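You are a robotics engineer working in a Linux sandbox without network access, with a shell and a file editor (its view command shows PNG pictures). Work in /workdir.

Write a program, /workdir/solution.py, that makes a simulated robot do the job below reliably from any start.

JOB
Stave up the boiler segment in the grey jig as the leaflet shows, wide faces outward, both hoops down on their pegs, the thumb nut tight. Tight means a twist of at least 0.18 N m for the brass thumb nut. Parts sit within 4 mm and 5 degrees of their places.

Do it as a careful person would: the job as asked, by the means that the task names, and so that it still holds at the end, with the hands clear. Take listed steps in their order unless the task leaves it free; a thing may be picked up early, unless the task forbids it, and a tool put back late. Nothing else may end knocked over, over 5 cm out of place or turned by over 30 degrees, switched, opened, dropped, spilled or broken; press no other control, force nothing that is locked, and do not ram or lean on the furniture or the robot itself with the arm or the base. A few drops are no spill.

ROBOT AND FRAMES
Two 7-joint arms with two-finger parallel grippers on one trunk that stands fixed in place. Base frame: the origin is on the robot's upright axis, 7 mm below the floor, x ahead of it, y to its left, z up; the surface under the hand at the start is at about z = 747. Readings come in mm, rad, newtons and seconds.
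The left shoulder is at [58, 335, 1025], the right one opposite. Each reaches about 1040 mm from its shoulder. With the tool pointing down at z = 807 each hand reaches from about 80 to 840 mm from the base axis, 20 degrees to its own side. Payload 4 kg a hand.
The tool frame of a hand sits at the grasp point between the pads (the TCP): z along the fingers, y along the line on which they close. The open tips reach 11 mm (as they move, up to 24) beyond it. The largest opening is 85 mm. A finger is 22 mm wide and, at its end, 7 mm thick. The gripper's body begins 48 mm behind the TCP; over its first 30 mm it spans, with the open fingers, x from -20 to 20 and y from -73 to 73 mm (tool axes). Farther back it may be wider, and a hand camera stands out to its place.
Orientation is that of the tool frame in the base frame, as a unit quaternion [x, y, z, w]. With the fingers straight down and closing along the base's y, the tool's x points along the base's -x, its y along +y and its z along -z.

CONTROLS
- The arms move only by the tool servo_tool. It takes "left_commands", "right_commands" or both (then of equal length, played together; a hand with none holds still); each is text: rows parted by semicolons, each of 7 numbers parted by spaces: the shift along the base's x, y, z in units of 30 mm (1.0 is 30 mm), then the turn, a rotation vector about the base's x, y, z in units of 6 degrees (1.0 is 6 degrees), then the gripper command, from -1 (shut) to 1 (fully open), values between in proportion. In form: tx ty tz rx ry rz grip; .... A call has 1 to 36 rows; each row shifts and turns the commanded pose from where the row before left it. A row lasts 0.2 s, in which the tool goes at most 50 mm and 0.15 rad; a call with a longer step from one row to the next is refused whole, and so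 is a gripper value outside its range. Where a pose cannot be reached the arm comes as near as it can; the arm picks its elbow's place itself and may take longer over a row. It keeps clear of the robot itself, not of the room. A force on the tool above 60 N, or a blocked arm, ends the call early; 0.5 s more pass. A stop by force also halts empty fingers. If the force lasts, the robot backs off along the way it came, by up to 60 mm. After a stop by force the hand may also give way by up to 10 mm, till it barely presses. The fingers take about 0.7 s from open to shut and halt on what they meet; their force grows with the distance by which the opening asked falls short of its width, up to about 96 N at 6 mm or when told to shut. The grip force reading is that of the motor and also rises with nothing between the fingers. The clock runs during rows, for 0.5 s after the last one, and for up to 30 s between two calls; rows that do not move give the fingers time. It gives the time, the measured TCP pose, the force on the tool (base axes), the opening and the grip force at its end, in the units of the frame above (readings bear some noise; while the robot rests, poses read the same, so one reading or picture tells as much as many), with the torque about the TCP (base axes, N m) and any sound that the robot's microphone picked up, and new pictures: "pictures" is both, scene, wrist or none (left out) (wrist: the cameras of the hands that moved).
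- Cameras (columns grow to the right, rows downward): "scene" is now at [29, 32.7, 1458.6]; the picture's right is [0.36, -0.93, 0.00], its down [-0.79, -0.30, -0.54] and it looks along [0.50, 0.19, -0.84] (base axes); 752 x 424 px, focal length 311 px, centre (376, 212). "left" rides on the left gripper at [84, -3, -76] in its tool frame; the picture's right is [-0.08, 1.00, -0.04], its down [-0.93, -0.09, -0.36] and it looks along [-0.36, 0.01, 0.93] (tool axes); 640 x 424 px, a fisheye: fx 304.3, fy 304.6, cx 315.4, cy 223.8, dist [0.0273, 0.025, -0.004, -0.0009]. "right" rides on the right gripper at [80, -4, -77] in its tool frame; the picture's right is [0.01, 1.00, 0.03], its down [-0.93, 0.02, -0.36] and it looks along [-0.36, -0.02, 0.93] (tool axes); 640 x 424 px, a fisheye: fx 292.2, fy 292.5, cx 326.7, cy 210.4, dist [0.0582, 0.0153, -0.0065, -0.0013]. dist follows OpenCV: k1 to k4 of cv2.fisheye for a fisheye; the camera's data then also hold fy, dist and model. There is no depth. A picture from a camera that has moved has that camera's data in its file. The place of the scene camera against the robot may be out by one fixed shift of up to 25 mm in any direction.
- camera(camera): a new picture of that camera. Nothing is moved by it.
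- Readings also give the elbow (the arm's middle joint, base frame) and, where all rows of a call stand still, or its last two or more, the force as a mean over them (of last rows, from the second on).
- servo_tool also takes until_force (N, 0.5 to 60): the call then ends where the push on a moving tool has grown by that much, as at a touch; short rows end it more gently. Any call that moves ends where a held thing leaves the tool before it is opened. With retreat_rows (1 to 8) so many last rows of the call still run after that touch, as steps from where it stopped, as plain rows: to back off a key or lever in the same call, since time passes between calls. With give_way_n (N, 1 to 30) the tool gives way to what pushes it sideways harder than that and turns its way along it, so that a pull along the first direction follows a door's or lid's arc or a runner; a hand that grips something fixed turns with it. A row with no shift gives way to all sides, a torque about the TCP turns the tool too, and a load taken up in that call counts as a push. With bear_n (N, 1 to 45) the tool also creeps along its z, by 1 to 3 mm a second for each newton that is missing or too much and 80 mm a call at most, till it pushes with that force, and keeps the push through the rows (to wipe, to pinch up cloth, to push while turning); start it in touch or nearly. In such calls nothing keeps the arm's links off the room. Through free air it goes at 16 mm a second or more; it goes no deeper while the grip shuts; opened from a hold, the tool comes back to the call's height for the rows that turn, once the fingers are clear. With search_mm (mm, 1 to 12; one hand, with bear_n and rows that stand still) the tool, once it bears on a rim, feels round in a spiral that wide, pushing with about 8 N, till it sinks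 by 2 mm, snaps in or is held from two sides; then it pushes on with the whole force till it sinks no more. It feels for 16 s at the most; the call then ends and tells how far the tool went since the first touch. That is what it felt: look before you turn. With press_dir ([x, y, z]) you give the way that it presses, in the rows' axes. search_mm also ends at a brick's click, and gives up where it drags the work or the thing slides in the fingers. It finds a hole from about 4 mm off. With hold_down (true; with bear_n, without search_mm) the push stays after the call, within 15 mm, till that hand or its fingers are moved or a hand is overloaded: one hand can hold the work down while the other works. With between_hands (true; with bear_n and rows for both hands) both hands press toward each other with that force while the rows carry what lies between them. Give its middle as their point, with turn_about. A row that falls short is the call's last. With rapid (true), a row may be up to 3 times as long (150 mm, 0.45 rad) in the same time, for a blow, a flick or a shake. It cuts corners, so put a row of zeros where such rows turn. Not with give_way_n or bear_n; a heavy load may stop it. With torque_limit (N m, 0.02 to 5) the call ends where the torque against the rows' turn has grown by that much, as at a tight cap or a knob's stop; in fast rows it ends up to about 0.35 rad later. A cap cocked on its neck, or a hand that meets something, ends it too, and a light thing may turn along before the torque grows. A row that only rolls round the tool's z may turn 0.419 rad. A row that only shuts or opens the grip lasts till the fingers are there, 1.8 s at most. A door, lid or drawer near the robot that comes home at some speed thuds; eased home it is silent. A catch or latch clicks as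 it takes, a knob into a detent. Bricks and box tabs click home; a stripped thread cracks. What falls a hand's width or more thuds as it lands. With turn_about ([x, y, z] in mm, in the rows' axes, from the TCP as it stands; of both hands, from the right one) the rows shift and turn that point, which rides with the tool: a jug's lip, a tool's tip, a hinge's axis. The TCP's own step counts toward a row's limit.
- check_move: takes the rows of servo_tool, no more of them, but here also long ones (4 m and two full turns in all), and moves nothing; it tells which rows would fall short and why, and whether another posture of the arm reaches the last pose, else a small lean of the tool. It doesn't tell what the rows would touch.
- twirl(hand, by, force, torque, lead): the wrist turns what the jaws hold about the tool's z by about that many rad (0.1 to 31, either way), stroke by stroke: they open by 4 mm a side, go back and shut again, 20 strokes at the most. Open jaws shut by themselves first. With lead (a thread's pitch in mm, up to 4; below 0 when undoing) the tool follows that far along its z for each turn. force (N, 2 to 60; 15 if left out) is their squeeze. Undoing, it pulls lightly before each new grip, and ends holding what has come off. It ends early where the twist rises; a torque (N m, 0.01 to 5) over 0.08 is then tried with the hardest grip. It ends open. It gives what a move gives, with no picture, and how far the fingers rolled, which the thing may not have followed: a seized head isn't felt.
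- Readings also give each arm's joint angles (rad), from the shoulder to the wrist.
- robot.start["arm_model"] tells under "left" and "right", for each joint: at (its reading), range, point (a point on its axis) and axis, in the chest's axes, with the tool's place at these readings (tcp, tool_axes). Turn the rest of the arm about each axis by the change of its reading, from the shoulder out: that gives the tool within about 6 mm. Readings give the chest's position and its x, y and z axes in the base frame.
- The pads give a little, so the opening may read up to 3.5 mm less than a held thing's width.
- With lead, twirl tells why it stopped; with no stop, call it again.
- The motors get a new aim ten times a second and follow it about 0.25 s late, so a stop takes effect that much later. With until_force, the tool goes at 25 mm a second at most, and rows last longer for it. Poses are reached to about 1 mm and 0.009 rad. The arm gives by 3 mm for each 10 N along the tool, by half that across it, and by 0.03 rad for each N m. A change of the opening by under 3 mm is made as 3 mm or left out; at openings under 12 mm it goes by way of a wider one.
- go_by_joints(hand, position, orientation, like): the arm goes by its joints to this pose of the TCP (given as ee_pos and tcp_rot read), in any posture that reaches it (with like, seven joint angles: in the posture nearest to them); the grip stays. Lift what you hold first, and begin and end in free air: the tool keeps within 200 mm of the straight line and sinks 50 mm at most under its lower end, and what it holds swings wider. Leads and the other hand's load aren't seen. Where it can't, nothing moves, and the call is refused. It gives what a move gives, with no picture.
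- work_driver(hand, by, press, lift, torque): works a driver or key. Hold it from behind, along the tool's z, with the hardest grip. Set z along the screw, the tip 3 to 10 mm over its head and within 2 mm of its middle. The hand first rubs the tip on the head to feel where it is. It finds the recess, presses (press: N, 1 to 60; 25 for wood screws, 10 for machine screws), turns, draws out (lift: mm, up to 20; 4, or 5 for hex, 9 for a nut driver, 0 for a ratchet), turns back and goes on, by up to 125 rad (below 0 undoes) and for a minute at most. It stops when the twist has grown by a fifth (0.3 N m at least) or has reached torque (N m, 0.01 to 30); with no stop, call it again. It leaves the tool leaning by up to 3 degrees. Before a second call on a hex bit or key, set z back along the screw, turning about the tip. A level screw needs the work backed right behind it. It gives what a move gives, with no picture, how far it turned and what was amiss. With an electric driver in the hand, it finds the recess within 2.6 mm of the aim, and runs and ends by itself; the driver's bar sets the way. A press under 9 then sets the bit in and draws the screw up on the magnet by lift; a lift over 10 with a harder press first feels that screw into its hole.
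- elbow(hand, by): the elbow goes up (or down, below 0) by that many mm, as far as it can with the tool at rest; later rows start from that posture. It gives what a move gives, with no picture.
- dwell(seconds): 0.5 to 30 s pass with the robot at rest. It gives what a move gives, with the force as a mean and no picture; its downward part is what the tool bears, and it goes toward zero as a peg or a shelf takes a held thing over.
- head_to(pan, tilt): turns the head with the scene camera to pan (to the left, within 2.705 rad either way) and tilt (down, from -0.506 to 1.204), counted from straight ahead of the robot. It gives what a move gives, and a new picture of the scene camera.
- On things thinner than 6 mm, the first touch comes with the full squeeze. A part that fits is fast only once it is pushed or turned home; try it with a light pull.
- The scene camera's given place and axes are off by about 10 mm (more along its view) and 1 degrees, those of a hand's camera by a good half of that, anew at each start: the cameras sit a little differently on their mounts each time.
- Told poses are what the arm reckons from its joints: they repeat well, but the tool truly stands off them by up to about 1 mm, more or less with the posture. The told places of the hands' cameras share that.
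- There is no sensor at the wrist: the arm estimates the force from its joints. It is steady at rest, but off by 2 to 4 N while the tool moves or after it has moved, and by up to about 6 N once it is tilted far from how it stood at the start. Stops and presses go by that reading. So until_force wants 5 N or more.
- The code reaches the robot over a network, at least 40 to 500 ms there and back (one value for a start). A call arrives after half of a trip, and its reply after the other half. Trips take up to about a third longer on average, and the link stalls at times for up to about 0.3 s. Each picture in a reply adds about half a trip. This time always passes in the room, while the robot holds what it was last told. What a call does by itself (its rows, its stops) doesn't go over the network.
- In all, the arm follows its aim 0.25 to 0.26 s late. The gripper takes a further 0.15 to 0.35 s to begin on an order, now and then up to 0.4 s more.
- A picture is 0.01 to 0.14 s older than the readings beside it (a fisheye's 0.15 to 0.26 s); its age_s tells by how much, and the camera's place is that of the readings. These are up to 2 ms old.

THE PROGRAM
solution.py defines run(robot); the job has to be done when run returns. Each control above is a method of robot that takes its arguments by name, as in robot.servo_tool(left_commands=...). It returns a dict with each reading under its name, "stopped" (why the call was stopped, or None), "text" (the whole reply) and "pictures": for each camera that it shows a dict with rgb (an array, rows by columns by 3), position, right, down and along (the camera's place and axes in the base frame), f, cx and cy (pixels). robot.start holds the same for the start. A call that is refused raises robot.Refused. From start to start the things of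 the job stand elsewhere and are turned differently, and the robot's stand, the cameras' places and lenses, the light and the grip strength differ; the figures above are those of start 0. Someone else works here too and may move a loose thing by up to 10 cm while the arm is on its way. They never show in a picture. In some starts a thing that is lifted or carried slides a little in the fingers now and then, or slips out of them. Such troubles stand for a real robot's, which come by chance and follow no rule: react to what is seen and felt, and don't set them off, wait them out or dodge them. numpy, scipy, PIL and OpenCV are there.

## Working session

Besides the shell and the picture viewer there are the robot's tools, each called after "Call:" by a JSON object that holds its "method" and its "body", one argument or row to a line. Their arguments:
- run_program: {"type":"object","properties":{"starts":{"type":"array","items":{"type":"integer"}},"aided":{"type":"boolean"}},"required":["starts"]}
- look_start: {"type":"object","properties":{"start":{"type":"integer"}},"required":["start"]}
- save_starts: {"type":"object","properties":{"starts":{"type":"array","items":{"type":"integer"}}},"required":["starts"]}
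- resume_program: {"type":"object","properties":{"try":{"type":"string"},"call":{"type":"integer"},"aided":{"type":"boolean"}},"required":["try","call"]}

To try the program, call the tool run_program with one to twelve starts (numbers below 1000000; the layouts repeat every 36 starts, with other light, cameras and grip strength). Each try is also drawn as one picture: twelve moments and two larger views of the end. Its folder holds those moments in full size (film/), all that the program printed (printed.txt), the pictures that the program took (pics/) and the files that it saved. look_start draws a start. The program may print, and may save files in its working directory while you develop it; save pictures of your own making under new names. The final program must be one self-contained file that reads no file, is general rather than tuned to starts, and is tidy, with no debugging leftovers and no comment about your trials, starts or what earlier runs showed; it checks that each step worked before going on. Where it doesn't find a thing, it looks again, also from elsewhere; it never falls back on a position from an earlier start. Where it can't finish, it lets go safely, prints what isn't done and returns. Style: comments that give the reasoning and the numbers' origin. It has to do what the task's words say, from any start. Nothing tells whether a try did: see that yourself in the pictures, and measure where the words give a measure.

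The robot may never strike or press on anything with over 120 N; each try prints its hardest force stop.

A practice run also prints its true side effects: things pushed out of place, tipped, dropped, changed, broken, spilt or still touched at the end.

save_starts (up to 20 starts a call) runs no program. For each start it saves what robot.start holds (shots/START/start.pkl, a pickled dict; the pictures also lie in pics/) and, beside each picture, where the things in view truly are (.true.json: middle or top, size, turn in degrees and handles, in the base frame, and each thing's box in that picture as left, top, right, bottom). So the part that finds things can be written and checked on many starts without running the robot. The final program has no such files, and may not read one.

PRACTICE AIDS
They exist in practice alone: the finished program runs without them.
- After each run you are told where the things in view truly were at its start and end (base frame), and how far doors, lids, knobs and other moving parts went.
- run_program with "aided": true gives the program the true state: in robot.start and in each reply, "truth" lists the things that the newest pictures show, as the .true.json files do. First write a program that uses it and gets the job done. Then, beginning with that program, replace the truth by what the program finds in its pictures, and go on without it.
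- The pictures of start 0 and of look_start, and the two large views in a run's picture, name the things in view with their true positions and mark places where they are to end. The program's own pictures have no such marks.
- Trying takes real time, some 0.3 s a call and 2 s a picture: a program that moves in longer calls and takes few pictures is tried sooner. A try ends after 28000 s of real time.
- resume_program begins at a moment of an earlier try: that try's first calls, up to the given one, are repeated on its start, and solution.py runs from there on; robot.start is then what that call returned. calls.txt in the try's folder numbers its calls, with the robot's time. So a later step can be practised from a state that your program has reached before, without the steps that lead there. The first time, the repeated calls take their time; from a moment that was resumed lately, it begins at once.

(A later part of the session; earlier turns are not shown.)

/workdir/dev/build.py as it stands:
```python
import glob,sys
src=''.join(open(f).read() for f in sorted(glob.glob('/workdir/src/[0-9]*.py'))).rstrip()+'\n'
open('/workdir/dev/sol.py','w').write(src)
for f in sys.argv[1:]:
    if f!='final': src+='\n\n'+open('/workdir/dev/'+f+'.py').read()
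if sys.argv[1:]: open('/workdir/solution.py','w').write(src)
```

```bash
cd /workdir/dev && python3 build.py hooks slide && cat slide.py && cat hooks.py
```

```text
_rng = np.random.default_rng()
def _slide(p, r, s, a):
    if getattr(a.load, 'slid', 0) or _rng.random() > (0.5 if a.load.shape is STAVE else 1): return
    a.load.slid = 1; pads = shift(Z * (fingertip(a.width) - 7)); kind = _rng.choice(list('xxpprz')); sign = _rng.choice([-1, 1])
    M = {'x': shift(X * 4 * sign), 'z': shift(Z * 4 * sign), 'p': turn(Y * 4 * sign), 'r': shift((3 * sign, 0, _rng.choice([-3, 3])))}[kind]
    old = a.held; a.held = pads @ M @ inverse(pads) @ a.held
    log('INJ', kind + ','.join('%.0f' % x for x in _rel(a.held, old)[:3]))
_wrap(Hands, 'measure_load', _slide)
# ---- development hooks ----
import time as _time, traceback as _tb, pickle as _pk, sys as _sys
np.set_printoptions(suppress=True, precision=2, linewidth=220)
def log(*a):
    with open('log.txt', 'a') as f: f.write(' '.join(map(str, a)) + '\n')
_KNOWN = ('time_s', 'left_', 'right_', 'chest', 'head pan', 'left joints allow', 'right joints allow')
_call0 = Link.call; _N = [0]; _META = {}
def _call(self, control, **k):
    _N[0] += 1
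    r = _call0(self, control, **k)
    side = k.get('hand') or k.get('camera') or ('left' if 'left_commands' in k else 'right')
    ex = [l.replace('the force on the tool changed by as much as was asked', 'touch').split('; the commanded pose now lies')[0] for l in r['text'].split('\n') if l and not l.startswith(_KNOWN)]
    names = [f.name for f in _tb.extract_stack()[:-1] if f.name not in ('follow', 'go', 'nudge', 'call', 'wrapped', 'move')][-2:]
    q = self.reply
    if side in ('left', 'right'):
        _META[_N[0]] = {key: q[key] for key in q if key.startswith(side)}
        log('#%d' % _N[0], q['time_s'], side[0], control[:5], '/'.join(names), q[side + '_ee_pos'], 'F', q[side + '_contact_force'], 'w', q[side + '_gripper_width'], q[side + '_finger_force'], 'j', np.round(q[side + '_joint angles'], 1).tolist(), *([] if control == 'camera' else ex))
    return r
Link.call = _call
_run0 = run
def run(robot):
    t = _time.process_time()
    try: _run0(robot)
    except Exception: log(_tb.format_exc()); print(_tb.format_exc()[-300:])
    _pk.dump(_META, open('meta.pkl', 'wb')); log('cpu', _time.process_time() - t)
def _rel(a, b):
    d = inverse(a) @ b
    return np.r_[d[:3, 3], turn_between(np.eye(4), d)].round(1).tolist()
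def _wrap(cls, name, after=None, before=None):
    f = getattr(cls, name)
    def wrapped(*a, **k):
        pre = before(*a, **k) if before else None
        r = f(*a, **k)
        if after: after(pre, r, *a, **k)
        return r
    setattr(cls, name, wrapped)
_J = []
def _state(s):
    _STATES[_N[0]] = dict(things=[(t.shape.name, t.pose.copy(), t.size, t in s.fitted) for t in s.things], mounts=[a.mount.pose.copy() for a in s.arms], loads=[(a.load.shape.name, a.held.copy()) if a.load else None for a in s.arms], aims=[(a.aim.copy(), a.opening) for a in s.arms])
    _pk.dump(_STATES, open('states.pkl', 'wb'))
_STATES = {}
_wrap(Eyes, 'survey', lambda p, r, s: (_state(s), log('SURVEY size', round(s.size, 3), s.jig.origin, [(t.shape.name[:4], round(float(t.support), 2), *apply(inverse(s.top), t.origin)[:2].round().tolist()) for t in s.things if t.shape is not STAVE])))
_wrap(Eyes, 'confirm', lambda p, r, s, t, v: log('  confirm', t.shape.name, round(t.support, 2), _rel(p, t.pose)), lambda s, t, v: (_state(s), t.pose.copy())[1])
_wrap(Hands, 'measure_load', lambda p, r, s, a: log('  inhand', a.load.shape.name, round(s.jig.support, 2), round(a.load.support, 2), _rel(p, a.held), '|', _true(s, a.load)), lambda s, a: (_state(s), a.held.copy())[1])
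_wrap(Hands, 'pick', None, lambda s, t, p: log('PICK', t.shape.name, p.arm.side, round(p.cost, 2), 'tilt', round(angle(-Z, (t.pose @ p.grip.pose)[:3, 2])), 'at', apply(inverse(s.top), t.middle).round(), 'to', apply(inverse(s.top), p.goal[:3, 3]).round()))
_wrap(Arm, 'carry', lambda p, r, a, pose, *x, **k: log('     off', _rel(pose, a.carried)))
_wrap(Eyes, 'search_for', lambda p, r, s, t, pl, g: log('FOUND', round(t.support, 2), apply(inverse(s.top), t.middle).round(1), 'axes z', t.pose[2, :3].round(2)), lambda s, t, pl, g: (_state(s), log('LOST', t.shape.name, apply(inverse(s.top), pl).round())))
_wrap(Job, 'plan_pressing', lambda p, r, s, *a: (_state(s), _J.append(r), log('PRESS', [(round(angle(-Z, t[:3, 2])), apply(inverse(s.top), apply(t, -HAND * Z)).round().tolist()) for t in r])))
_wrap(Hands, 'together', lambda p, r, s, v, **k: k and log('PRESS short', [(a.tool - t)[:3, 3].round(1).tolist() for a, t in zip(s.arms, _J[-1])], [a.reading('contact_force').tolist() for a in s.arms]))
def _true(s, t):
    T = s.link.reply.get('truth') or []
    T = [x for x in (T['things'] if isinstance(T, dict) else T) if t.shape.name.split()[-1] in x['name'] and norm(t.middle - x['centre']) < 25]
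    if not T: return ''
    x = min(T, key=lambda x: norm(t.middle - x['centre']))
    return 'true %s tilt %s/%.0f' % (tuple((x['centre'] - t.middle).round(1).tolist()), x['tilt'], angle(t.axis, Z))
_wrap(Eyes, 'inspect', lambda p, r, s, g: log('INSPECT', g.shape.name, round(g.support, 2), '>', round(r.support, 2), apply(inverse(s.top), r.middle).round(1), 'z', r.pose[2, :3].round(2), _true(s, r)), lambda s, g: _state(s))
_wrap(Hands, 'drag', None, lambda s, t: (_state(s), log('DRAG', t.shape.name)))
_wrap(Hands, 'lay_aside', None, lambda s, a: (_state(s), log('ASIDE')))
_wrap(Job, 'check_ring', lambda p, r, s: log('RING', [round(float(t.support), 2) for t in s.all(STAVE)]), lambda s: _state(s))
_wrap(Job, 'straighten', None, lambda s, t, seat: log('STRAIGHTEN', round(bearing(apply(inverse(s.top), seat[:3, 3]))) % 360, apply(inverse(seat), t.world(Z * STAVE.height)).round(1)))
_print = print
def print(*a): log('PRINT', *a); _print(*a)
```

Call:
{"method": "run_program", "body": {
  "starts": [2,8,14,10],
  "aided": true
}}

```text
start 2: the program ran to its end; ended at 3809 s after 1379 calls; force stops 0; side effects: none; picture: runs/020_start2/film.png
truly, at the start (base frame, mm): bossed former middle [674.0, 245.0, 745.0], turned 102.0 degrees; bossed former middle [336.0, -66.0, 745.0], turned 107.0 degrees; long spacer sleeve middle [650.0, -114.0, 759.0], turned -124.0 degrees; bevelled stave middle [757.0, 176.0, 781.0], turned -142.0 degrees; bevelled stave middle [729.0, 154.0, 781.0], turned -142.0 degrees; bevelled stave middle [701.0, 132.0, 781.0], turned -142.0 degrees; bevelled stave middle [784.0, 142.0, 781.0], turned -142.0 degrees; bevelled stave middle [756.0, 120.0, 781.0], turned -142.0 degrees; bevelled stave middle [728.0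, 98.0, 781.0], turned -142.0 degrees; bevelled stave middle [477.0, -44.0, 781.0], turned -142.0 degrees; bevelled stave middle [449.0, -66.0, 781.0], turned -142.0 degrees; bevelled stave middle [422.0, -88.0, 781.0], turned -142.0 degrees; bevelled stave middle [504.0, -78.0, 781.0], turned -142.0 degrees; bevelled stave middle [476.0, -100.0, 781.0], turned -142.0 degrees; bevelled stave middle [448.0, -122.0, 781.0], turned -142.0 degrees; clamping hoop middle [799.0, 22.0, 739.0], turned 130.0 degrees
truly, at the end (base frame, mm): bossed former middle [609.0, 20.0, 759.0], turned 69.0 degrees; bossed former middle [336.0, -66.0, 745.0], turned 107.0 degrees; long spacer sleeve middle [609.0, 20.0, 798.0], turned -124.0 degrees; bevelled stave middle [624.0, 59.0, 791.0], turned 159.0 degrees; bevelled stave middle [642.0, 46.0, 791.0], turned 129.0 degrees; bevelled stave middle [644.0, 218.0, 778.0], turned 30.0 degrees; bevelled stave middle [649.0, 5.0, 791.0], turned 70.0 degrees; bevelled stave middle [602.0, 61.0, 791.0], turned -171.0 degrees; bevelled stave middle [651.0, 26.0, 791.0], turned 100.0 degrees; bevelled stave middle [637.0, -13.0, 791.0], turned 41.0 degrees; bevelled stave middle [569.0, 32.0, 764.0], turned 33.0 degrees; bevelled stave middle [682.0, 301.0, 735.0], turned 0.0 degrees; bevelled stave middle [577.0, -9.0, 791.0], turned -49.0 degrees; bevelled stave middle [596.0, -21.0, 791.0], turned -18.0 degrees; bevelled stave middle [617.0, -22.0, 791.0], turned 11.0 degrees; clamping hoop middle [799.0, 22.0, 739.0], turned 130.0 degrees
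Stopped, since a stave could not be brought to its place. Not done: the staves, the upper former, the hoop on the short pegs, the hoop on the tall pegs, the thumb nut.

start 8: the program ran to its end; ended at 1346 s after 603 calls; force stops 0; side effects: none; picture: runs/020_start8/film.png
truly, at the start (base frame, mm): bossed former middle [658.0, 326.0, 743.0], turned 153.0 degrees; bossed former middle [409.0, 111.0, 743.0], turned 9.0 degrees; long spacer sleeve middle [566.0, 289.0, 756.0], turned 57.0 degrees; bevelled stave middle [733.0, 281.0, 778.0], turned -133.0 degrees; bevelled stave middle [710.0, 256.0, 778.0], turned -133.0 degrees; bevelled stave middle [687.0, 232.0, 778.0], turned -133.0 degrees; bevelled stave middle [763.0, 253.0, 778.0], turned -133.0 degrees; bevelled stave middle [740.0, 228.0, 778.0], turned -133.0 degrees; bevelled stave middle [717.0, 204.0, 778.0], turned -133.0 degrees; bevelled stave middle [491.0, 19.0, 778.0], turned -133.0 degrees; bevelled stave middle [469.0, -6.0, 778.0], turned -133.0 degrees; bevelled stave middle [446.0, -30.0, 778.0], turned -133.0 degrees; bevelled stave middle [521.0, -9.0, 778.0], turned -133.0 degrees; bevelled stave middle [499.0, -33.0, 778.0], turned -133.0 degrees; bevelled stave middle [476.0, -58.0, 778.0], turned -133.0 degrees; clamping hoop middle [814.0, 142.0, 738.0], turned -106.0 degrees
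truly, at the end (base frame, mm): bossed former middle [612.0, 105.0, 831.0], turned 37.0 degrees; bevelled stave middle [599.0, 143.0, 787.0], turned -163.0 degrees; bevelled stave middle [639.0, 134.0, 787.0], turned 137.0 degrees; bevelled stave middle [651.0, 116.0, 787.0], turned 107.0 degrees; bevelled stave middle [621.0, 144.0, 787.0], turned 167.0 degrees; bevelled stave middle [582.0, 132.0, 787.0], turned -132.0 degrees; bevelled stave middle [651.0, 95.0, 787.0], turned 77.0 degrees; bevelled stave middle [641.0, 77.0, 787.0], turned 47.0 degrees; bevelled stave middle [624.0, 66.0, 787.0], turned 16.0 degrees; bevelled stave middle [603.0, 65.0, 787.0], turned -13.0 degrees; bevelled stave middle [572.0, 114.0, 787.0], turned -102.0 degrees; bevelled stave middle [584.0, 75.0, 787.0], turned -43.0 degrees; bevelled stave middle [573.0, 93.0, 787.0], turned -73.0 degrees; clamping hoop middle [814.0, 142.0, 738.0], turned -106.0 degrees; clamping hoop middle [612.0, 105.0, 780.0], turned 137.0 degrees; brass thumb nut middle [509.0, 177.0, 739.0], turned -66.0 degrees
Stopped, since a hoop does not go down to its pegs. Not done: the hoop on the short pegs, the hoop on the tall pegs, the thumb nut.

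start 14: the program ran to its end; ended at 1082 s after 506 calls; force stops 0; side effects: none; picture: runs/020_start14/film.png
truly, at the start (base frame, mm): bossed former middle [514.0, 75.0, 742.0], turned -46.0 degrees; bossed former middle [396.0, -75.0, 742.0], turned -20.0 degrees; long spacer sleeve middle [449.0, 12.0, 755.0], turned -135.0 degrees; bevelled stave middle [739.0, 137.0, 777.0], turned -136.0 degrees; bevelled stave middle [715.0, 114.0, 777.0], turned -136.0 degrees; bevelled stave middle [690.0, 90.0, 777.0], turned -136.0 degrees; bevelled stave middle [768.0, 108.0, 777.0], turned -136.0 degrees; bevelled stave middle [743.0, 84.0, 777.0], turned -136.0 degrees; bevelled stave middle [719.0, 61.0, 777.0], turned -136.0 degrees; bevelled stave middle [483.0, -110.0, 777.0], turned -136.0 degrees; bevelled stave middle [459.0, -134.0, 777.0], turned -136.0 degrees; bevelled stave middle [434.0, -157.0, 777.0], turned -136.0 degrees; bevelled stave middle [512.0, -140.0, 777.0], turned -136.0 degrees; bevelled stave middle [487.0, -163.0, 777.0], turned -136.0 degrees; bevelled stave middle [463.0, -187.0, 777.0], turned -136.0 degrees; clamping hoop middle [800.0, 22.0, 737.0], turned -141.0 degrees
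truly, at the end (base frame, mm): bossed former middle [609.0, -32.0, 830.0], turned 8.0 degrees; bevelled stave middle [648.0, -24.0, 786.0], turned 103.0 degrees; bevelled stave middle [638.0, -5.0, 786.0], turned 132.0 degrees; bevelled stave middle [580.0, -3.0, 786.0], turned -138.0 degrees; bevelled stave middle [647.0, -44.0, 786.0], turned 73.0 degrees; bevelled stave middle [620.0, 7.0, 786.0], turned 162.0 degrees; bevelled stave middle [598.0, 7.0, 786.0], turned -167.0 degrees; bevelled stave middle [618.0, -71.0, 786.0], turned 12.0 degrees; bevelled stave middle [636.0, -62.0, 786.0], turned 44.0 degrees; bevelled stave middle [569.0, -20.0, 786.0], turned -106.0 degrees; bevelled stave middle [569.0, -41.0, 786.0], turned -76.0 degrees; bevelled stave middle [578.0, -59.0, 786.0], turned -48.0 degrees; bevelled stave middle [596.0, -71.0, 786.0], turned -18.0 degrees; clamping hoop middle [608.0, -32.0, 779.0], turned 132.0 degrees; clamping hoop middle [550.0, -218.0, 737.0], turned -141.0 degrees; brass thumb nut middle [682.0, 223.0, 739.0], turned 87.0 degrees
Stopped, since a hoop does not go down to its pegs. Not done: the hoop on the short pegs, the hoop on the tall pegs, the thumb nut.

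start 10: the program ran to its end; ended at 168 s after 73 calls; force stops 8, the hardest at 96 N; side effects: bs jig is still touched; picture: runs/020_start10/film.png
truly, at the start (base frame, mm): bossed former middle [642.0, 302.0, 743.0], turned 55.0 degrees; bossed former middle [389.0, -12.0, 743.0], turned 48.0 degrees; long spacer sleeve middle [577.0, 169.0, 756.0], turned 175.0 degrees; bevelled stave middle [718.0, 221.0, 778.0], turned -135.0 degrees; bevelled stave middle [694.0, 196.0, 778.0], turned -135.0 degrees; bevelled stave middle [669.0, 171.0, 778.0], turned -135.0 degrees; bevelled stave middle [748.0, 190.0, 778.0], turned -135.0 degrees; bevelled stave middle [724.0, 166.0, 778.0], turned -135.0 degrees; bevelled stave middle [699.0, 141.0, 778.0], turned -135.0 degrees; bevelled stave middle [466.0, -31.0, 778.0], turned -135.0 degrees; bevelled stave middle [442.0, -55.0, 778.0], turned -135.0 degrees; bevelled stave middle [417.0, -80.0, 778.0], turned -135.0 degrees; bevelled stave middle [496.0, -61.0, 778.0], turned -135.0 degrees; bevelled stave middle [472.0, -86.0, 778.0], turned -135.0 degrees; bevelled stave middle [447.0, -110.0, 778.0], turned -135.0 degrees; clamping hoop middle [783.0, 95.0, 737.0], turned -119.0 degrees
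truly, at the end (base frame, mm): bossed former middle [590.0, 48.0, 756.0], turned 24.0 degrees; bossed former middle [389.0, -12.0, 743.0], turned 48.0 degrees; long spacer sleeve middle [589.0, 48.0, 795.0], turned -176.0 degrees; bevelled stave middle [718.0, 221.0, 778.0], turned -135.0 degrees; bevelled stave middle [694.0, 196.0, 778.0], turned -135.0 degrees; bevelled stave middle [669.0, 171.0, 778.0], turned -135.0 degrees; bevelled stave middle [748.0, 190.0, 778.0], turned -135.0 degrees; bevelled stave middle [724.0, 166.0, 778.0], turned -135.0 degrees; bevelled stave middle [699.0, 141.0, 778.0], turned -135.0 degrees; bevelled stave middle [466.0, -31.0, 778.0], turned -135.0 degrees; bevelled stave middle [442.0, -55.0, 778.0], turned -135.0 degrees; bevelled stave middle [417.0, -80.0, 778.0], turned -135.0 degrees; bevelled stave middle [496.0, -61.0, 778.0], turned -135.0 degrees; bevelled stave middle [472.0, -86.0, 778.0], turned -135.0 degrees; bevelled stave middle [447.0, -110.0, 778.0], turned -135.0 degrees; clamping hoop middle [783.0, 95.0, 737.0], turned -119.0 degrees
Stopped, since the left arm does not get to where it is wanted. Not done: the sleeve, the staves, the upper former, the hoop on the short pegs, the hoop on the tall pegs, the thumb nut.
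The left hand stays where it is, since the left arm does not get to where it is wanted.
```

```bash
cd /workdir/dev && sed -n '/PICK sleeve/,$p' ../runs/020_start10/log.txt | cut -c1-260 | sed 's/ j \[[^]]*\]//' | head -70
```

```text
PICK sleeve left 0.01 tilt 0 at [-76. -94.  26.] to [ 0.  0. 38.]
#50 134.9 l servo pick/travel [576.6, 169.0, 825.7] F [-1.6, 0.7, 1.3] w 40.8 0.0
#51 134.9 l camer pick/view [576.6, 169.0, 825.7] F [-1.6, 0.7, 1.3] w 40.8 0.0
  confirm sleeve 0.88 [-0.2, -0.8, -0.1, 0.0, 0.0, 0.0]
#52 135.8 l servo attempt/pick [575.8, 169.0, 815.8] F [-0.8, 1.0, 1.9] w 40.8 0.1
#53 137.6 l servo attempt/pick [576.7, 169.0, 786.1] F [-2.6, 1.5, 2.1] w 40.8 0.1
#54 138.9 l servo pick/grip [576.8, 169.5, 786.3] F [-3.0, 1.6, 1.6] w 24.8 79.7
#55 140.1 l servo attempt/pick [577.6, 169.2, 806.3] F [-3.1, 1.3, -0.6] w 24.8 80.1
#56 145.3 l servo attempt/travel [589.8, 48.4, 929.1] F [-0.8, 0.8, 0.4] w 24.8 79.5
#57 145.3 l camer aligned_view/view [589.8, 48.4, 929.1] F [-0.8, 0.8, 0.4] w 24.8 79.5
  inhand sleeve 0.75 0.43 [0.7, 0.4, -0.5, -0.3, -0.4, 0.0] | true (0.5, 0.6, 1.6) tilt 0/0
INJ z0,-0,4
#58 146.8 l servo slide_on/carry [589.8, 48.6, 930.6] F [-0.2, 0.4, 0.1] w 24.8 79.6
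     off [-0.3, 0.1, 0.6, -0.1, 0.4, 0.2]
#59 148.4 l servo slide_on/carry [589.3, 49.6, 905.1] F [-1.3, -0.2, 1.3] w 24.8 79.8
     off [-0.1, -0.6, -0.7, 0.2, -0.1, 0.1]
#60 151.6 l servo lower/carry [589.7, 48.9, 864.9] F [-1.3, 1.0, -0.8] w 14.4 80.1 stopped in row 12 (left hand): the held thing left the tool; the commanded pose is now the measured one
#61 152.7 l servo add/rise_clear [589.9, 48.8, 865.0] F [8.1, -5.2, -26.3] w 14.4 79.7
LOST sleeve [  0.   0. 100.]
#62 154.3 l servo look_at/travel [584.7, 48.2, 868.9] F [2.2, -1.6, -0.1] w 7.2 79.9 stops so far: 1, the hardest at 96 N stopped in row 5 (left hand): the force on the tool passed its limit at 96 N (the readings are fro
#63 155.5 l servo travel/rise_clear [584.8, 48.3, 869.0] F [10.5, -7.1, -28.6] w 7.2 80.2 stops so far: 1, the hardest at 96 N
#64 156.9 l go_by travel/unwind [585.0, 49.7, 869.4] F [1.0, -2.2, 1.5] w 8.8 79.6 stops so far: 2, the hardest at 96 N stopped (left hand): the force on the tool passed its limit at 72 N (the readings are from after the
#65 158.1 l servo look_at/travel [583.9, 49.2, 869.6] F [0.9, 0.8, -1.3] w 8.1 79.7 stops so far: 3, the hardest at 96 N stopped in row 4 (left hand): the force on the tool passed its limit at 72 N (the readings are from
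#66 159.2 l servo travel/rise_clear [584.0, 49.2, 869.6] F [9.9, -5.2, -28.0] w 8.1 80.0 stops so far: 3, the hardest at 96 N
#67 160.6 l go_by travel/unwind [584.0, 50.0, 869.9] F [2.1, -2.9, 2.0] w 9.2 79.9 stops so far: 4, the hardest at 96 N stopped (left hand): the force on the tool passed its limit at 76 N (the readings are from after the
PRINT Stopped, since the left arm does not get to where it is wanted. Not done: the sleeve, the staves, the upper former, the hoop on the short pegs, the hoop on the tall pegs, the thumb nut.
#68 162.1 l servo stand_back/park [583.1, 50.7, 870.3] F [4.6, -3.5, 1.0] w 10.0 80.0 stops so far: 5, the hardest at 96 N stopped in row 5 (left hand): the force on the tool passed its limit at 66 N (the readings are fr
#69 163.3 l servo park/rise_clear [583.1, 50.7, 870.3] F [12.6, -7.7, -27.7] w 10.0 79.3 stops so far: 5, the hardest at 96 N
#70 164.4 l go_by park/unwind [583.2, 50.6, 870.6] F [3.6, -2.8, -0.8] w 9.6 79.8 stops so far: 6, the hardest at 96 N stopped (left hand): the force on the tool passed its limit at 67 N (the readings are from after the 
#71 165.6 l servo stand_back/park [583.2, 50.2, 870.9] F [2.6, -1.9, -0.9] w 9.6 79.9 stops so far: 7, the hardest at 96 N stopped in row 3 (left hand): the force on the tool passed its limit at 63 N (the readings are fr
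#72 166.7 l servo park/rise_clear [583.3, 50.1, 871.0] F [13.4, -7.5, -27.1] w 9.6 79.9 stops so far: 7, the hardest at 96 N
#73 167.9 l go_by park/unwind [583.8, 50.9, 871.7] F [3.1, -1.9, 0.5] w 9.6 79.7 stops so far: 8, the hardest at 96 N stopped (left hand): the force on the tool passed its limit at 82 N (the readings are from after the s
PRINT The left hand stays where it is, since the left arm does not get to where it is wanted.
cpu 10.051548062
```

```bash
cd /workdir/dev && cat ../src/3_arm.py
```

```text
# ----------------------------------------------------------------------------------------------
# Moving
# ----------------------------------------------------------------------------------------------

DOWN = frame(np.diag([-1.0, 1.0, -1.0]))
# Link lengths from the robot's arm model. The stretched arm reaches 735 mm to the wrist.
UPPER_ARM, FOREARM, HAND = 420.8, 314.4, 309.4
REACH = 724.0
# A row may go 50 mm and 0.15 rad. Loads are carried at half that speed.
ROW_MM, CARRY_MM, ROW_DEGREES = 45.0, 22.0, 8.3
OPEN, SHUT = 85.0, 0.0
# The joints of a parked arm with its elbow straight up, from which `Arm.posture` holds good.
PARKED_JOINTS = [-0.3, -0.1, 0.0, 1.9, 0.0, 1.35, -1.3]
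# About where the camera sits in the tool frame, and a line of sight that passes the fingers.
CAMERA, FREE_SIGHT = np.array([82.0, 0, -76]), np.array([-0.21, 0, 0.98])


def pointing(yaw, lean=(0, 0, 0)):
    """The tool pointing down, turned about the upright and then leant by a rotation vector."""
    return turn(lean) @ turn(Z * yaw) @ DOWN


def yaw_and_lean(tool):
    lean = swing(-Z, tool[:3, 2])
    return bearing(-(turn(-lean) @ tool)[:3, 0]), lean


def between(start, end, part):
    return frame((turn(turn_between(start, end) * part) @ start)[:3, :3],
                 start[:3, 3] + part * (end[:3, 3] - start[:3, 3]))


def ramp(value, begin, limit):
    """A cost that is 0 before `begin`, grows to 1 at `limit` and is infinite past it."""
    part = (value - begin) / (limit - begin)
    return np.where(part > 1, np.inf, np.maximum(part, 0) ** 2)


class Link:
    """The robot, with its newest reply."""

    def __init__(self, robot):
        self.robot, self.reply = robot, robot.start

    def call(self, control, **arguments):
        try:
            reply = getattr(self.robot, control)(**arguments)
        except self.robot.Refused as refusal:
            raise Failed(f"{control} was refused: {refusal}") from refusal
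        self.reply = {**self.reply, **reply}
        return reply


class Arm:
    """One arm with its gripper and camera. Rows are steps, so it keeps track of the commanded pose."""

    def __init__(self, link, side):
        self.link, self.side = link, side
        self.outward = 1 if side == "left" else -1
        self.shoulder = np.array(link.reply["chest position"]) + (59, 335 * self.outward, 0)
        # Parked, the hand is beside the trunk and high, with the camera to the outside.
        self.home = shift(self.shoulder + (250, 80 * self.outward, 40)) @ pointing(-90 * self.outward)
        self.aim, self.opening = self.tool, min(self.width, OPEN)
        self.mount = Offset()
        self.first_view = View(link.reply["pictures"][side], self.mount, self.tool, self.width)
        # What the hand holds, that thing's pose in the tool frame, and the opening it makes.
        self.load = self.held = self.held_width = None

    def reading(self, name):
        return np.array(self.link.reply[f"{self.side}_{name}"], float)

    @property
    def tool(self):
        return frame(Rotation.from_quat(self.reading("tcp_rot")).as_matrix(), self.reading("ee_pos"))

    @property
    def width(self):
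        return float(self.reading("gripper_width"))

    @property
    def carried(self):
        return self.tool @ self.held

    def posture(self, tools):
        """For tool poses: the wrist, its distance from the shoulder, its bend and its roll.

        The arm keeps its elbow about 30 degrees outward of straight up."""
        wrists = tools[..., :3, 3] - HAND * tools[..., :3, 2]
        stretch = norm(wrists - self.shoulder)
        line, length = unit(wrists - self.shoulder), np.clip(stretch, 150, UPPER_ARM + FOREARM - 1)[..., None]
        along = (UPPER_ARM ** 2 - FOREARM ** 2 + length ** 2) / (2 * length)
        up = unit(Z - line * line[..., 2:])
        aside = (0.87 * up + 0.5 * self.outward * np.cross(up, line)) * np.sqrt(np.abs(UPPER_ARM ** 2 - along ** 2))
        forearm = np.einsum("...i,...ij->...j", unit(line * (length - along) - aside), tools[..., :3, :3])
        bend = np.degrees(np.arccos(np.clip(forearm[..., 2], -1, 1)))
        return wrists, stretch, bend, np.degrees(np.arctan2(forearm[..., 1], forearm[..., 0]))

    def strain(self, tools):
        """How near tool poses come to the arm's limits; infinite where it cannot take them.

        The wrist bends by 117 and rolls by 175 degrees at most; the margins allow for another elbow."""
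        wrists, stretch, bend, roll = self.posture(tools)
        return (ramp(stretch, 660, REACH) + ramp(stretch, 400, 310) + ramp(wrists[..., 0], 300, 190)
                + ramp(bend, 100, 113) + ramp(bend, 40, 20) + ramp(np.abs(roll), 115, 155))

    def commands(self, rows):
        text = ";".join(" ".join(f"{value:.5f}" for value in (*row, self.opening / 42.5 - 1)) for row in rows)
        return {self.side + "_commands": text}

    def follow(self, path, step=ROW_MM, rest=0, **options):
        """Goes through the tool poses at `step` mm a row, then rests for some rows.

        Returns whether the move ran to its end."""
        rows, poses = [], [self.aim]
        for goal in path:
            start = poses[-1]
            move, twist = goal[:3, 3] - start[:3, 3], turn_between(start, goal)
            count = int(max(norm(move) / step, norm(twist) / min(ROW_DEGREES, step / 2))) + 1
            rows += [np.r_[move / 30, twist / 6] / count] * count
            poses += [between(start, goal, (index + 1) / count) for index in range(count)]
        rows += [np.zeros(6)] * rest
        poses += poses[-1:] * rest
        for first in range(0, len(rows), 36):
            reply = self.link.call("servo_tool", **self.commands(rows[first:first + 36]), **options)
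            self.aim = poses[first:first + 37][-1]
            cut_short = reply["stopped"] or "the commanded pose" in reply["text"] or "out of reach" in reply["text"]
            if cut_short or "bear_n" in options:
                self._take_up_aim(reply["text"], poses[first:first + 37])
            elif norm(self.reading("contact_force")) < 5:
                # The commanded pose creeps by tenths of a mm a call, and a free tool sticks within 0.8 mm of it.
                lag = norm((self.aim - self.tool)[:3, 3])
                self.aim = between(self.tool, self.aim, min(0.5, 0.8 / (lag + 1e-6)))
            self.check_load()
            if cut_short:
                return False
        return True

    def unwind(self):
        """Parks by way of the joints, which also puts right an arm that stands twisted."""
        self.link.call("go_by_joints", hand=self.side, position=self.home[:3, 3].tolist(), like=PARKED_JOINTS,
                       orientation=Rotation.from_matrix(self.home[:3, :3]).as_quat().tolist())
        self.aim = self.tool

    def check_load(self):
        if self.load and ("left the tool" in self.link.reply["text"] or self.width < self.held_width - 3):
            place, self.load = self.load.at(self.carried).middle, None
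            raise Lost(place)

    def _take_up_aim(self, text, poses):
        """After a touch the commanded pose stays on the rows' line; after other stops it is the measured one."""
        self.aim = self.tool
        if "on the row" in text:
            here, stops = self.tool[:3, 3], []
            for start, end in itertools.pairwise(poses):
                line = end[:3, 3] - start[:3, 3]
                stops.append(between(start, end, np.clip((here - start[:3, 3]) @ line / (line @ line + 1e-9), -1, 1)))
            self.aim = min(stops, key=lambda stop: norm(stop[:3, 3] - here))

    def go(self, tool, step=ROW_MM, **options):
        return self.follow([tool], step, **options)

    def nudge(self, vector, step=ROW_MM, **options):
        return self.go(shift(vector) @ self.aim, step, **options)

    def carry(self, pose, step, **options):
        """Moves the load toward a pose."""
        return self.go(pose @ inverse(self.held), step, **options)

    def grip(self, opening):
        self.opening = opening
        self.follow([], rest=1)

    def view(self):
        reply = self.link.call("camera", camera=self.side)
        self.check_load()
        return View(reply["pictures"][self.side], self.mount, self.tool, self.width)
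```

```bash
cd /workdir/dev && cat ../src/6_hand.py
```

```text
# ----------------------------------------------------------------------------------------------
# Handling
# ----------------------------------------------------------------------------------------------

class Grip:
    """A way to hold a thing: the tool's pose in the thing's frame, and the width between the pads.

    `tips` is the pose of the middle between the fingertips. A `shallow` grip has only a few mm to hold
    on to: the pads go down until they bear, and squeeze with a third of their force so as not to ride up."""

    def __init__(self, tips, width, cost, shallow=False):
        self.tips, self.width, self.cost, self.shallow = tips, width, cost, shallow
        self.pose = tips @ shift(-Z * fingertip(width))
        self.opening, self.closing = (width + 10, width - 5) if shallow else (min(width + 16, OPEN), SHUT)

    def moved(self, pose):
        return Grip(pose @ self.tips, self.width, self.cost, self.shallow)


def tilted_tips(x, floor, tilt):
    """Fingertips that close along y with their lower corner at the height `floor`, either way round.

    A tilt takes the wrist toward x, which lengthens the arm's reach by 5 mm a degree."""
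    place = shift((x, 0, floor + PAD * abs(np.sin(np.radians(tilt)))))
    return [place @ pointing(yaw, Y * tilt) for yaw in (0, 180)]


def round_grips(radius, floor, tilts, yaws=range(0, 360, 30)):
    """Grips across a cylinder. When tilted, the pads' low corner is kept near the line of contact,
    and their other corner within the cylinder's side, on which it may lie."""
    return [Grip(turn(Z * yaw) @ tips, 2 * radius, min(tilt / 40, 1) ** 2) for yaw in yaws for tilt in tilts
            for tips in tilted_tips(-min(6, tilt / 5, radius - 9), floor, tilt)[:1 + (tilt != 0)]]


def face_grips(size, last=False):
    """Grips on the top of a stave's faces.

    A pad is wider than the inner face, so it is kept off the x side, where the neighbour already
    stands. The last stave has neighbours on both sides and is held in the middle, by less of its top."""
    grips = []
    for tilt in range(-24, 25, 6) if last else range(-40, 41, 8):
        cosine, sine = np.cos(np.radians(tilt)), np.sin(np.radians(tilt))
        depth = 10 if last else 16
        sides = -depth * sine + np.array([-PAD, PAD]) * cosine
        low, high = min(sides[0], -PAD / cosine), max(sides[1], PAD / cosine)
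        aside = -(low + high) / 2 if last else 8.5 * size - high
        floor = STAVE.height * size - depth * cosine - PAD * abs(sine)
        grips += [Grip(tips, 4.76 * size, (tilt / (14 if last else 25)) ** 2)
                  for tips in tilted_tips(aside - depth * sine, floor, tilt)]
    return grips


def edge_grips(size):
    """Grips on a fallen stave's edges, with the pads reaching just as far as the face on which it lies.

    With the camera on the side of the held end, it looks along the stave and sees best how it leans."""
    return [Grip(turn(Z * yaw) @ tips, 22.5 * size, ((floor - 45) / 25) ** 2 + 0.5 * (tips[0, 0] > 0), True)
            for yaw in (90, -90) for floor in (25, 45, 60) for tilt in (20, 32, 45, 58, 70, 88)
            for tips in tilted_tips(PAD * np.cos(np.radians(tilt)) - 2.5 * size, floor * size, tilt)]


def lug_grips(size, tilts=(0, 10, 20, 30, 40)):
    """Grips across either lug of a hoop, 2.5 mm clear of its wall and with the wrist outward.

    With the camera on the outer side the fingers hide most of the hoop."""
    return [Grip(turn(Z * yaw) @ tips, 14.4 * size, (tilt / 40) ** 2 + 0.8 * (tips[0, 0] > 0))
            for yaw in (0, 180) for tilt in tilts
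            for tips in tilted_tips(50.4 * size + PAD + 2.5 - tilt / (15 if tilt > 0 else 4), 1.5, tilt)]


def wall_grips(size):
    """Grips on a hoop's wall, good only for moving it about the bench."""
    return [Grip(turn(Z * yaw) @ shift(Y * 47.3 * size) @ tips, 6.2 * size, 0.5 + (tilt / 40) ** 2)
            for yaw in (-30, 0, 30, 150, 180, 210) for tilt in (-45, -30, 0, 30, 45)
            for tips in tilted_tips(-tilt / 6, 1.5, tilt)]


def moving_grips(thing):
    """Every grip that will do for moving a thing about the bench or for turning it over."""
    size, shape = thing.size, thing.shape
    tilts, yaws = range(0, 46 if thing.stands else 91, 15), [*range(0, 360, 30), -14, 14, 166, 194]
    if shape is STAVE:
        grips = face_grips(size) + edge_grips(size) * (not thing.stands)
    elif shape is HOOP:
        grips = lug_grips(size, range(-30, 51, 10)) + wall_grips(size)
    else:
        floor = {FORMER: DISC_TOP * size + 1.7, SLEEVE: SLEEVE.height * size - 22, NUT: 2}[shape]
        grips = round_grips(shape.solids[-1].radius * size, floor, tilts, yaws)
    # A former that lies on its boss can be taken only by its disc.
    underside = round_grips(FORMER.solids[0].radius * size, 8, tilts, yaws) if shape is FORMER else grips
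    return grips + [grip.moved(thing.end_for_end) for grip in underside]


def upright(pose):
    return frame((turn(swing(pose[:3, 2], Z)) @ pose)[:3, :3], pose[:3, 3])


class Errand:
    """Where a thing is wanted: held by one of the grips, `rise` over one of the goals.

    `tolls` are the goals' own costs."""

    def __init__(self, grips, goals, rise, tolls=0):
        self.grips, self.goals, self.rise = grips, np.reshape(goals, (-1, 4, 4)), rise
        self.tolls = np.broadcast_to(tolls, len(goals))


class Plan:
    """Which arm takes a thing, by which grip, to which pose."""

    def __init__(self, cost=np.inf, arm=None, grip=None, goal=None):
        self.cost, self.arm, self.grip, self.goal = cost, arm, grip, goal


class Hands(Eyes):
    """Picks things up, and brings them to where they can be taken in the way a step needs."""

    # Planning ----------------------------------------------------------------------------------

    def awkwardness(self, arm, tools, opening, rise, thing, pads):
        """The cost of tool poses that the hand must also be able to leave straight up by `rise`."""
        fingers = finger_balls(opening)
        links = np.vstack([fingers[fingers[:, 3] > 5], BODY_BALLS])

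        def over_bench(balls):
            return (tools[:, 2, :3] @ balls[:, :3].T - balls[:, 3]).min(1) + tools[:, 2, 3] - self.level

        costs = (arm.strain(tools) + arm.strain(shift(Z * rise) @ tools) + 4 * ramp(-tools[:, 2, 2], 0.75, 0.3)
                 + ramp(np.abs(tools[:, 2, 1]), 0, 0.6) + ramp(over_bench(links), 12, 4) + ramp(over_bench(fingers), 0, -2.5))
        for tool in self.shunned:
            aside = norm((tools - tool)[:, :2, 3]) / 15 + norm((tools - tool)[:, :3, :3]).sum(1) / 0.6
            costs += 8 * np.exp(-aside ** 2)
        possible = np.isfinite(costs)
        tools = tools[possible]
        # The pads may come right down on what the thing lies on.
        room = (self.clearance(shift(3 * Z) @ tools, np.vstack([fingers, BODY_BALLS]), [thing]) if pads
                else self.clearance(tools, links, [thing]))
        costs[possible] += 2 * ramp(room, 10, 0.5) + self.trespass(tools, opening) / 8
        return costs

    def plan(self, thing, errand, pose=None):
        """The easiest way to do the errand from the thing's pose or another one; its cost may be infinite."""
        best = Plan()
        for arm, opening in itertools.product(self.arms, sorted({grip.opening for grip in errand.grips})):
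            grips = [grip for grip in errand.grips if grip.opening == opening]
            holds = np.array([grip.pose for grip in grips])
            picks = (thing.pose if pose is None else pose) @ holds
            first = self.awkwardness(arm, picks, opening, 40, thing, True) + [grip.cost for grip in grips]
            usable = np.flatnonzero(np.isfinite(first))
            places = errand.goals[:, None] @ holds[usable]
            if places.size:
                second = self.awkwardness(arm, places.reshape(-1, 4, 4), opening - 6, errand.rise, thing, False)
                rolling = np.abs(arm.posture(places)[3] - arm.posture(picks[usable])[3]) / 400
                costs = (first[usable] + second.reshape(rolling.shape) + rolling + errand.tolls[:, None]
                         + 0.4 * (arm is not self.active))
                goal, grip = np.unravel_index(costs.argmin(), costs.shape)
                if costs.min() < best.cost:
                    best = Plan(costs.min(), arm, grips[usable[grip]], errand.goals[goal])
        return best

    def stops(self, thing, attitude):
        """Poses for a thing in this attitude on free parts of the bench, in front of the kit or behind it."""
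        pose = thing.resting(attitude)
        spots = apply(self.top, [(x, y, 0) for y in (-135, 125) for x in range(-200, 201, 50)])
        room = np.min([other.distance(spots + 5 * Z) for other in self.besides(thing)], axis=0)
        spots = spots[room > min(30 + 0.7 * norm(thing.at(pose).hull[:, :2]).max(), room.max() - 3)]
        yaws = range(0, 360, 30 if thing.shape.period or not thing.at(pose).stands else 360)
        return [shift(spot) @ turn(Z * yaw) @ pose for spot in spots for yaw in yaws]

    def relay(self, thing, errand, attitude):
        """The errand of setting a thing down in this attitude where the given errand can be done from."""
        alike = [turn(Z * spin) for spin in range(0, 360, 360 if thing.shape.period else 30)]
        if thing.shape in REVERSIBLE and not thing.stands:
            alike += [pose @ thing.end_for_end for pose in alike]
        onward = [(self.plan(thing, errand, stop).cost, stop) for stop in self.stops(thing, attitude)]
        options = [(cost, stop @ pose) for cost, stop in onward if np.isfinite(cost) for pose in alike]
        return Errand(moving_grips(thing), [goal for _, goal in options], 30, [cost for cost, _ in options])

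    def pressing_poses(self, arm, point, rise, thing):
        """Poses of the shut hand with the lowest edge of its tips on a point: costs and poses, best first."""
        leans = [np.zeros(3)] + [heading(way) * lean for way in range(0, 360, 45) for lean in (12, 24, 36)]
        corners = np.c_[rectangle(PAD, 7), [fingertip(SHUT)] * 4]
        tools = []
        for yaw, lean in itertools.product(range(0, 360, 30), leans):
            tool = frame(self.top[:3, :3]) @ turn(Z * yaw) @ pointing(0, lean)
            tips = apply(tool, corners)
            tools.append(shift(point - tips[tips[:, 2] < tips[:, 2].min() + 0.1].mean(0)) @ tool)
        tools = np.array(tools)
        costs = self.awkwardness(arm, tools, SHUT, rise, thing, True) + 5 * (1 + tools[:, 2, 2])
        return [(costs[index], tools[index]) for index in np.argsort(costs)[:80] if np.isfinite(costs[index])]

    def pressing_hand(self, points, rise, thing):
        """The arm that best presses on one of the points and its pose; None for both if neither can."""
        options = [(cost, arm, tool) for arm in self.arms for point in points
                   for cost, tool in self.pressing_poses(arm, point, rise, thing)]
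        return min(options, key=lambda option: option[0], default=(0, None, None))[1:]

    # Acting ------------------------------------------------------------------------------------

    def pick(self, thing, plan):
        """Looks at the thing once more from just above, grips it and lifts it clear."""
        arm, grip = plan.arm, plan.grip

        def grasp(above=0):
            # A stave may lean in its slot; the pads right it about its foot.
            tool = (upright(thing.pose) if angle(thing.axis, Z) < 4 else thing.pose) @ grip.pose
            return shift(above * unit(Z - tool[2, 1] * tool[:3, 1])) @ tool

        ready = grasp(40)
        self.travel(arm, ready, grip.opening)
        if not self.confirm(thing, arm.view()) and thing is not self.just_found:
            raise Lost(thing.middle)
        self.just_found = None
        arm.go(grasp(30), 12)
        if arm.go(grasp(6 * grip.shallow), 5, until_force=9) and grip.shallow:
            arm.go(grasp(-6), 1.5, until_force=7)
        if arm.tool[2, 3] < grasp()[2, 3] + 3:
            arm.grip(grip.closing)
        if abs(arm.width - grip.width) > 3 or arm.opening != grip.closing:
            self.shunned.append(grasp())
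            arm.grip(grip.opening)
            arm.go(ready, 20)
            raise Lost(thing.middle)
        miss = apply(inverse(grasp()), arm.tool[:3, 3]) * (1, 0, 1)
        arm.load, arm.held, arm.held_width = thing, inverse(grip.pose @ shift(miss)), arm.width
        self.things = self.besides(thing)
        if not arm.nudge(20 * Z, 10):
            self.release(arm, 12, thing.pose)
            raise Failed(f"a {thing.shape.name} is stuck")

    def measure_load(self, arm):
        """Measures the held thing against the jig in one picture, so that the arm's own error drops out."""
        view, load = self.aligned_view(arm), arm.load
        tool = view.pose @ inverse(view.told @ view.mount.pose) @ arm.tool
        pads = tool @ shift(Z * (fingertip(arm.width) - 7))

        def fitted(slide, doubt):
            guess = load.at(pads @ slide @ inverse(pads) @ tool @ arm.held)
            turns = 0.2, 0.7 * doubt, 0.2 * bool(load.shape.period)
            fit([guess], [view], [Freedom(guess, (doubt, 0.4, doubt), turns, pads)], self.things)
            _, _, misses, weights = view.match(guess, self.things, 1.5)
            guess.support = weights @ np.exp(-misses ** 2) / (len(misses) + 25)
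            return guess

        # A stave between the pads is seen edge on, which tells next to nothing about a slide.
        edge_on = load.shape is STAVE and arm.width < 10
        best = fitted(np.eye(4), 0.2 if edge_on else 1)
        if not edge_on:
            slides = itertools.product((-4, 0, 4), (-4, 0, 4, 8, 12), (-6, 0, 6))
            slid = max((fitted(shift((x, 0, z)) @ turn(Y * pitch), 3) for x, z, pitch in slides),
                       key=lambda guess: guess.support)
            # It is believed to have slid or swung only if that fits better than chance can make it.
            if slid.support > best.support + 0.12:
                best = slid
        load.pose, load.support = best.pose, best.support
        arm.held = inverse(arm.tool) @ load.pose

    def release(self, arm, spare, pose):
        """Opens a little and rises; the thing is taken to be left in this pose."""
        thing, arm.load = arm.load, None
        thing.pose = pose
        self.things.append(thing)
        arm.grip(min(arm.width + spare, OPEN))
        self.rise_clear(arm, 45)

    def set_down(self, arm, goal):
        thing = arm.load
        self.travel(arm, shift(20 * Z) @ goal @ inverse(arm.held))
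        self.measure_load(arm)
        arm.carry(shift(6 * Z) @ goal, 8)
        if not arm.carry(shift(-5 * Z) @ goal, 1.5, until_force=6):
            # An arm that still presses would spring when the fingers open.
            arm.go(arm.tool, 2)
        if thing.shape is STAVE:
            # It topples at 3 degrees, so the pads stay close beside it until it has settled.
            arm.grip(arm.width + 3.5)
        self.release(arm, 14, goal @ thing.end_for_end if goal[2, 2] < -0.5 and thing.shape in REVERSIBLE else goal)
        if thing.shape is STAVE or not thing.stands:
            self.look_over(thing)

    def lay_aside(self, arm):
        """Sets a load down wherever that can be done; failing that, lowers it where it is until it rests."""
        try:
            stops = np.array([stop for tilt in (0, 180) for stop in self.stops(arm.load, turn(Y * tilt))])
            costs = self.awkwardness(arm, stops @ inverse(arm.held), arm.width + 14, 30, arm.load, False)
            if np.isfinite(costs.min()):
                self.set_down(arm, stops[costs.argmin()])
        except Failed as failure:
            print(failure)
        if arm.load:
            arm.nudge(Z * (self.level - arm.tool[2, 3]), 5, until_force=6)
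            self.release(arm, 14, arm.carried)

    def stand_back(self):
        """Puts down whatever is still held and takes both hands clear of the bench."""
        for arm in self.arms if self.things else ():
            try:
                if arm.load:
                    with contextlib.suppress(Lost):
                        self.lay_aside(arm)
                self.park(arm)
            except Failed as failure:
                print(f"The {arm.side} hand stays where it is, since {failure}.")

    def drag(self, thing):
        """Draws a thing that no grip can take to where it has more room, with the shut tips on its top."""
        def merit(vector):
            rim, middle = thing.hull[thing.hull[:, 2] > thing.middle[2] - 1] + vector + Z, thing.middle + vector
            gaps = np.min([other.distance(rim) for other in self.besides(thing)], axis=0)
            # It is to keep away from the bench's edges and within easy reach.
            outside = np.maximum(np.abs(apply(inverse(self.top), middle)[:2]) - (240, 150), 0).sum()
            return np.minimum(gaps, 15).mean() + 3 * min(gaps.min(), 2) - (outside + max(norm(middle[:2]) - 680, 0)) / 5

        way = max(map(heading, range(0, 360, 15)), key=lambda way: sum(merit(way * far) for far in range(5, 50, 5)))
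        column = thing.middle + Z * np.arange(0, thing.shape.extent, 0.5)[:, None]
        inside = column[thing.distance(column) < 0]
        top = inside[-1] if len(inside) else max(thing.hull, key=lambda point: point[2])
        arm, tool = self.pressing_hand([top], 30, thing)
        if not arm:
            raise Failed(f"no hand can get at a {thing.shape.name} where it lies")
        self.travel(arm, shift(15 * Z) @ tool, SHUT)
        arm.go(shift(-5 * Z) @ tool, 2, until_force=6)
        arm.nudge(45 * way, 5, until_force=12)
        raise Lost(thing.middle + 45 * way)

    def together(self, vector, **options):
        """Shifts both hands alike, by 5 mm a row."""
        count = int(norm(vector) / 5) + 1
        rows = [np.r_[vector / 30 / count, 0, 0, 0]] * count + [np.zeros(6)]
        left, right = self.arms
        self.link.call("servo_tool", **left.commands(rows), **right.commands(rows), **options)
        left.aim, right.aim = left.tool, right.tool

    def next_move(self, things, errand):
        """The first of these things that a hand can take, the plan for it, and whether that does the errand.

        If it cannot be done at once, the thing is first stood elsewhere. A hand turns a thing by a quarter
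        turn at the most, so it may have to be laid on its side before that."""
        for thing in things:
            side = turn(X * np.copysign(90, thing.pose[2, 1]) if thing.shape is STAVE else Y * 90)
            stage, attitudes = errand, [np.eye(4)] + [side] * (thing.shape is not HOOP and not thing.stands)
            while not (plan := self.plan(thing, stage)).arm and attitudes:
                stage = self.relay(thing, stage, attitudes.pop(0))
            if plan.arm:
                return thing, plan, stage is errand
        return things[0], None, False
```

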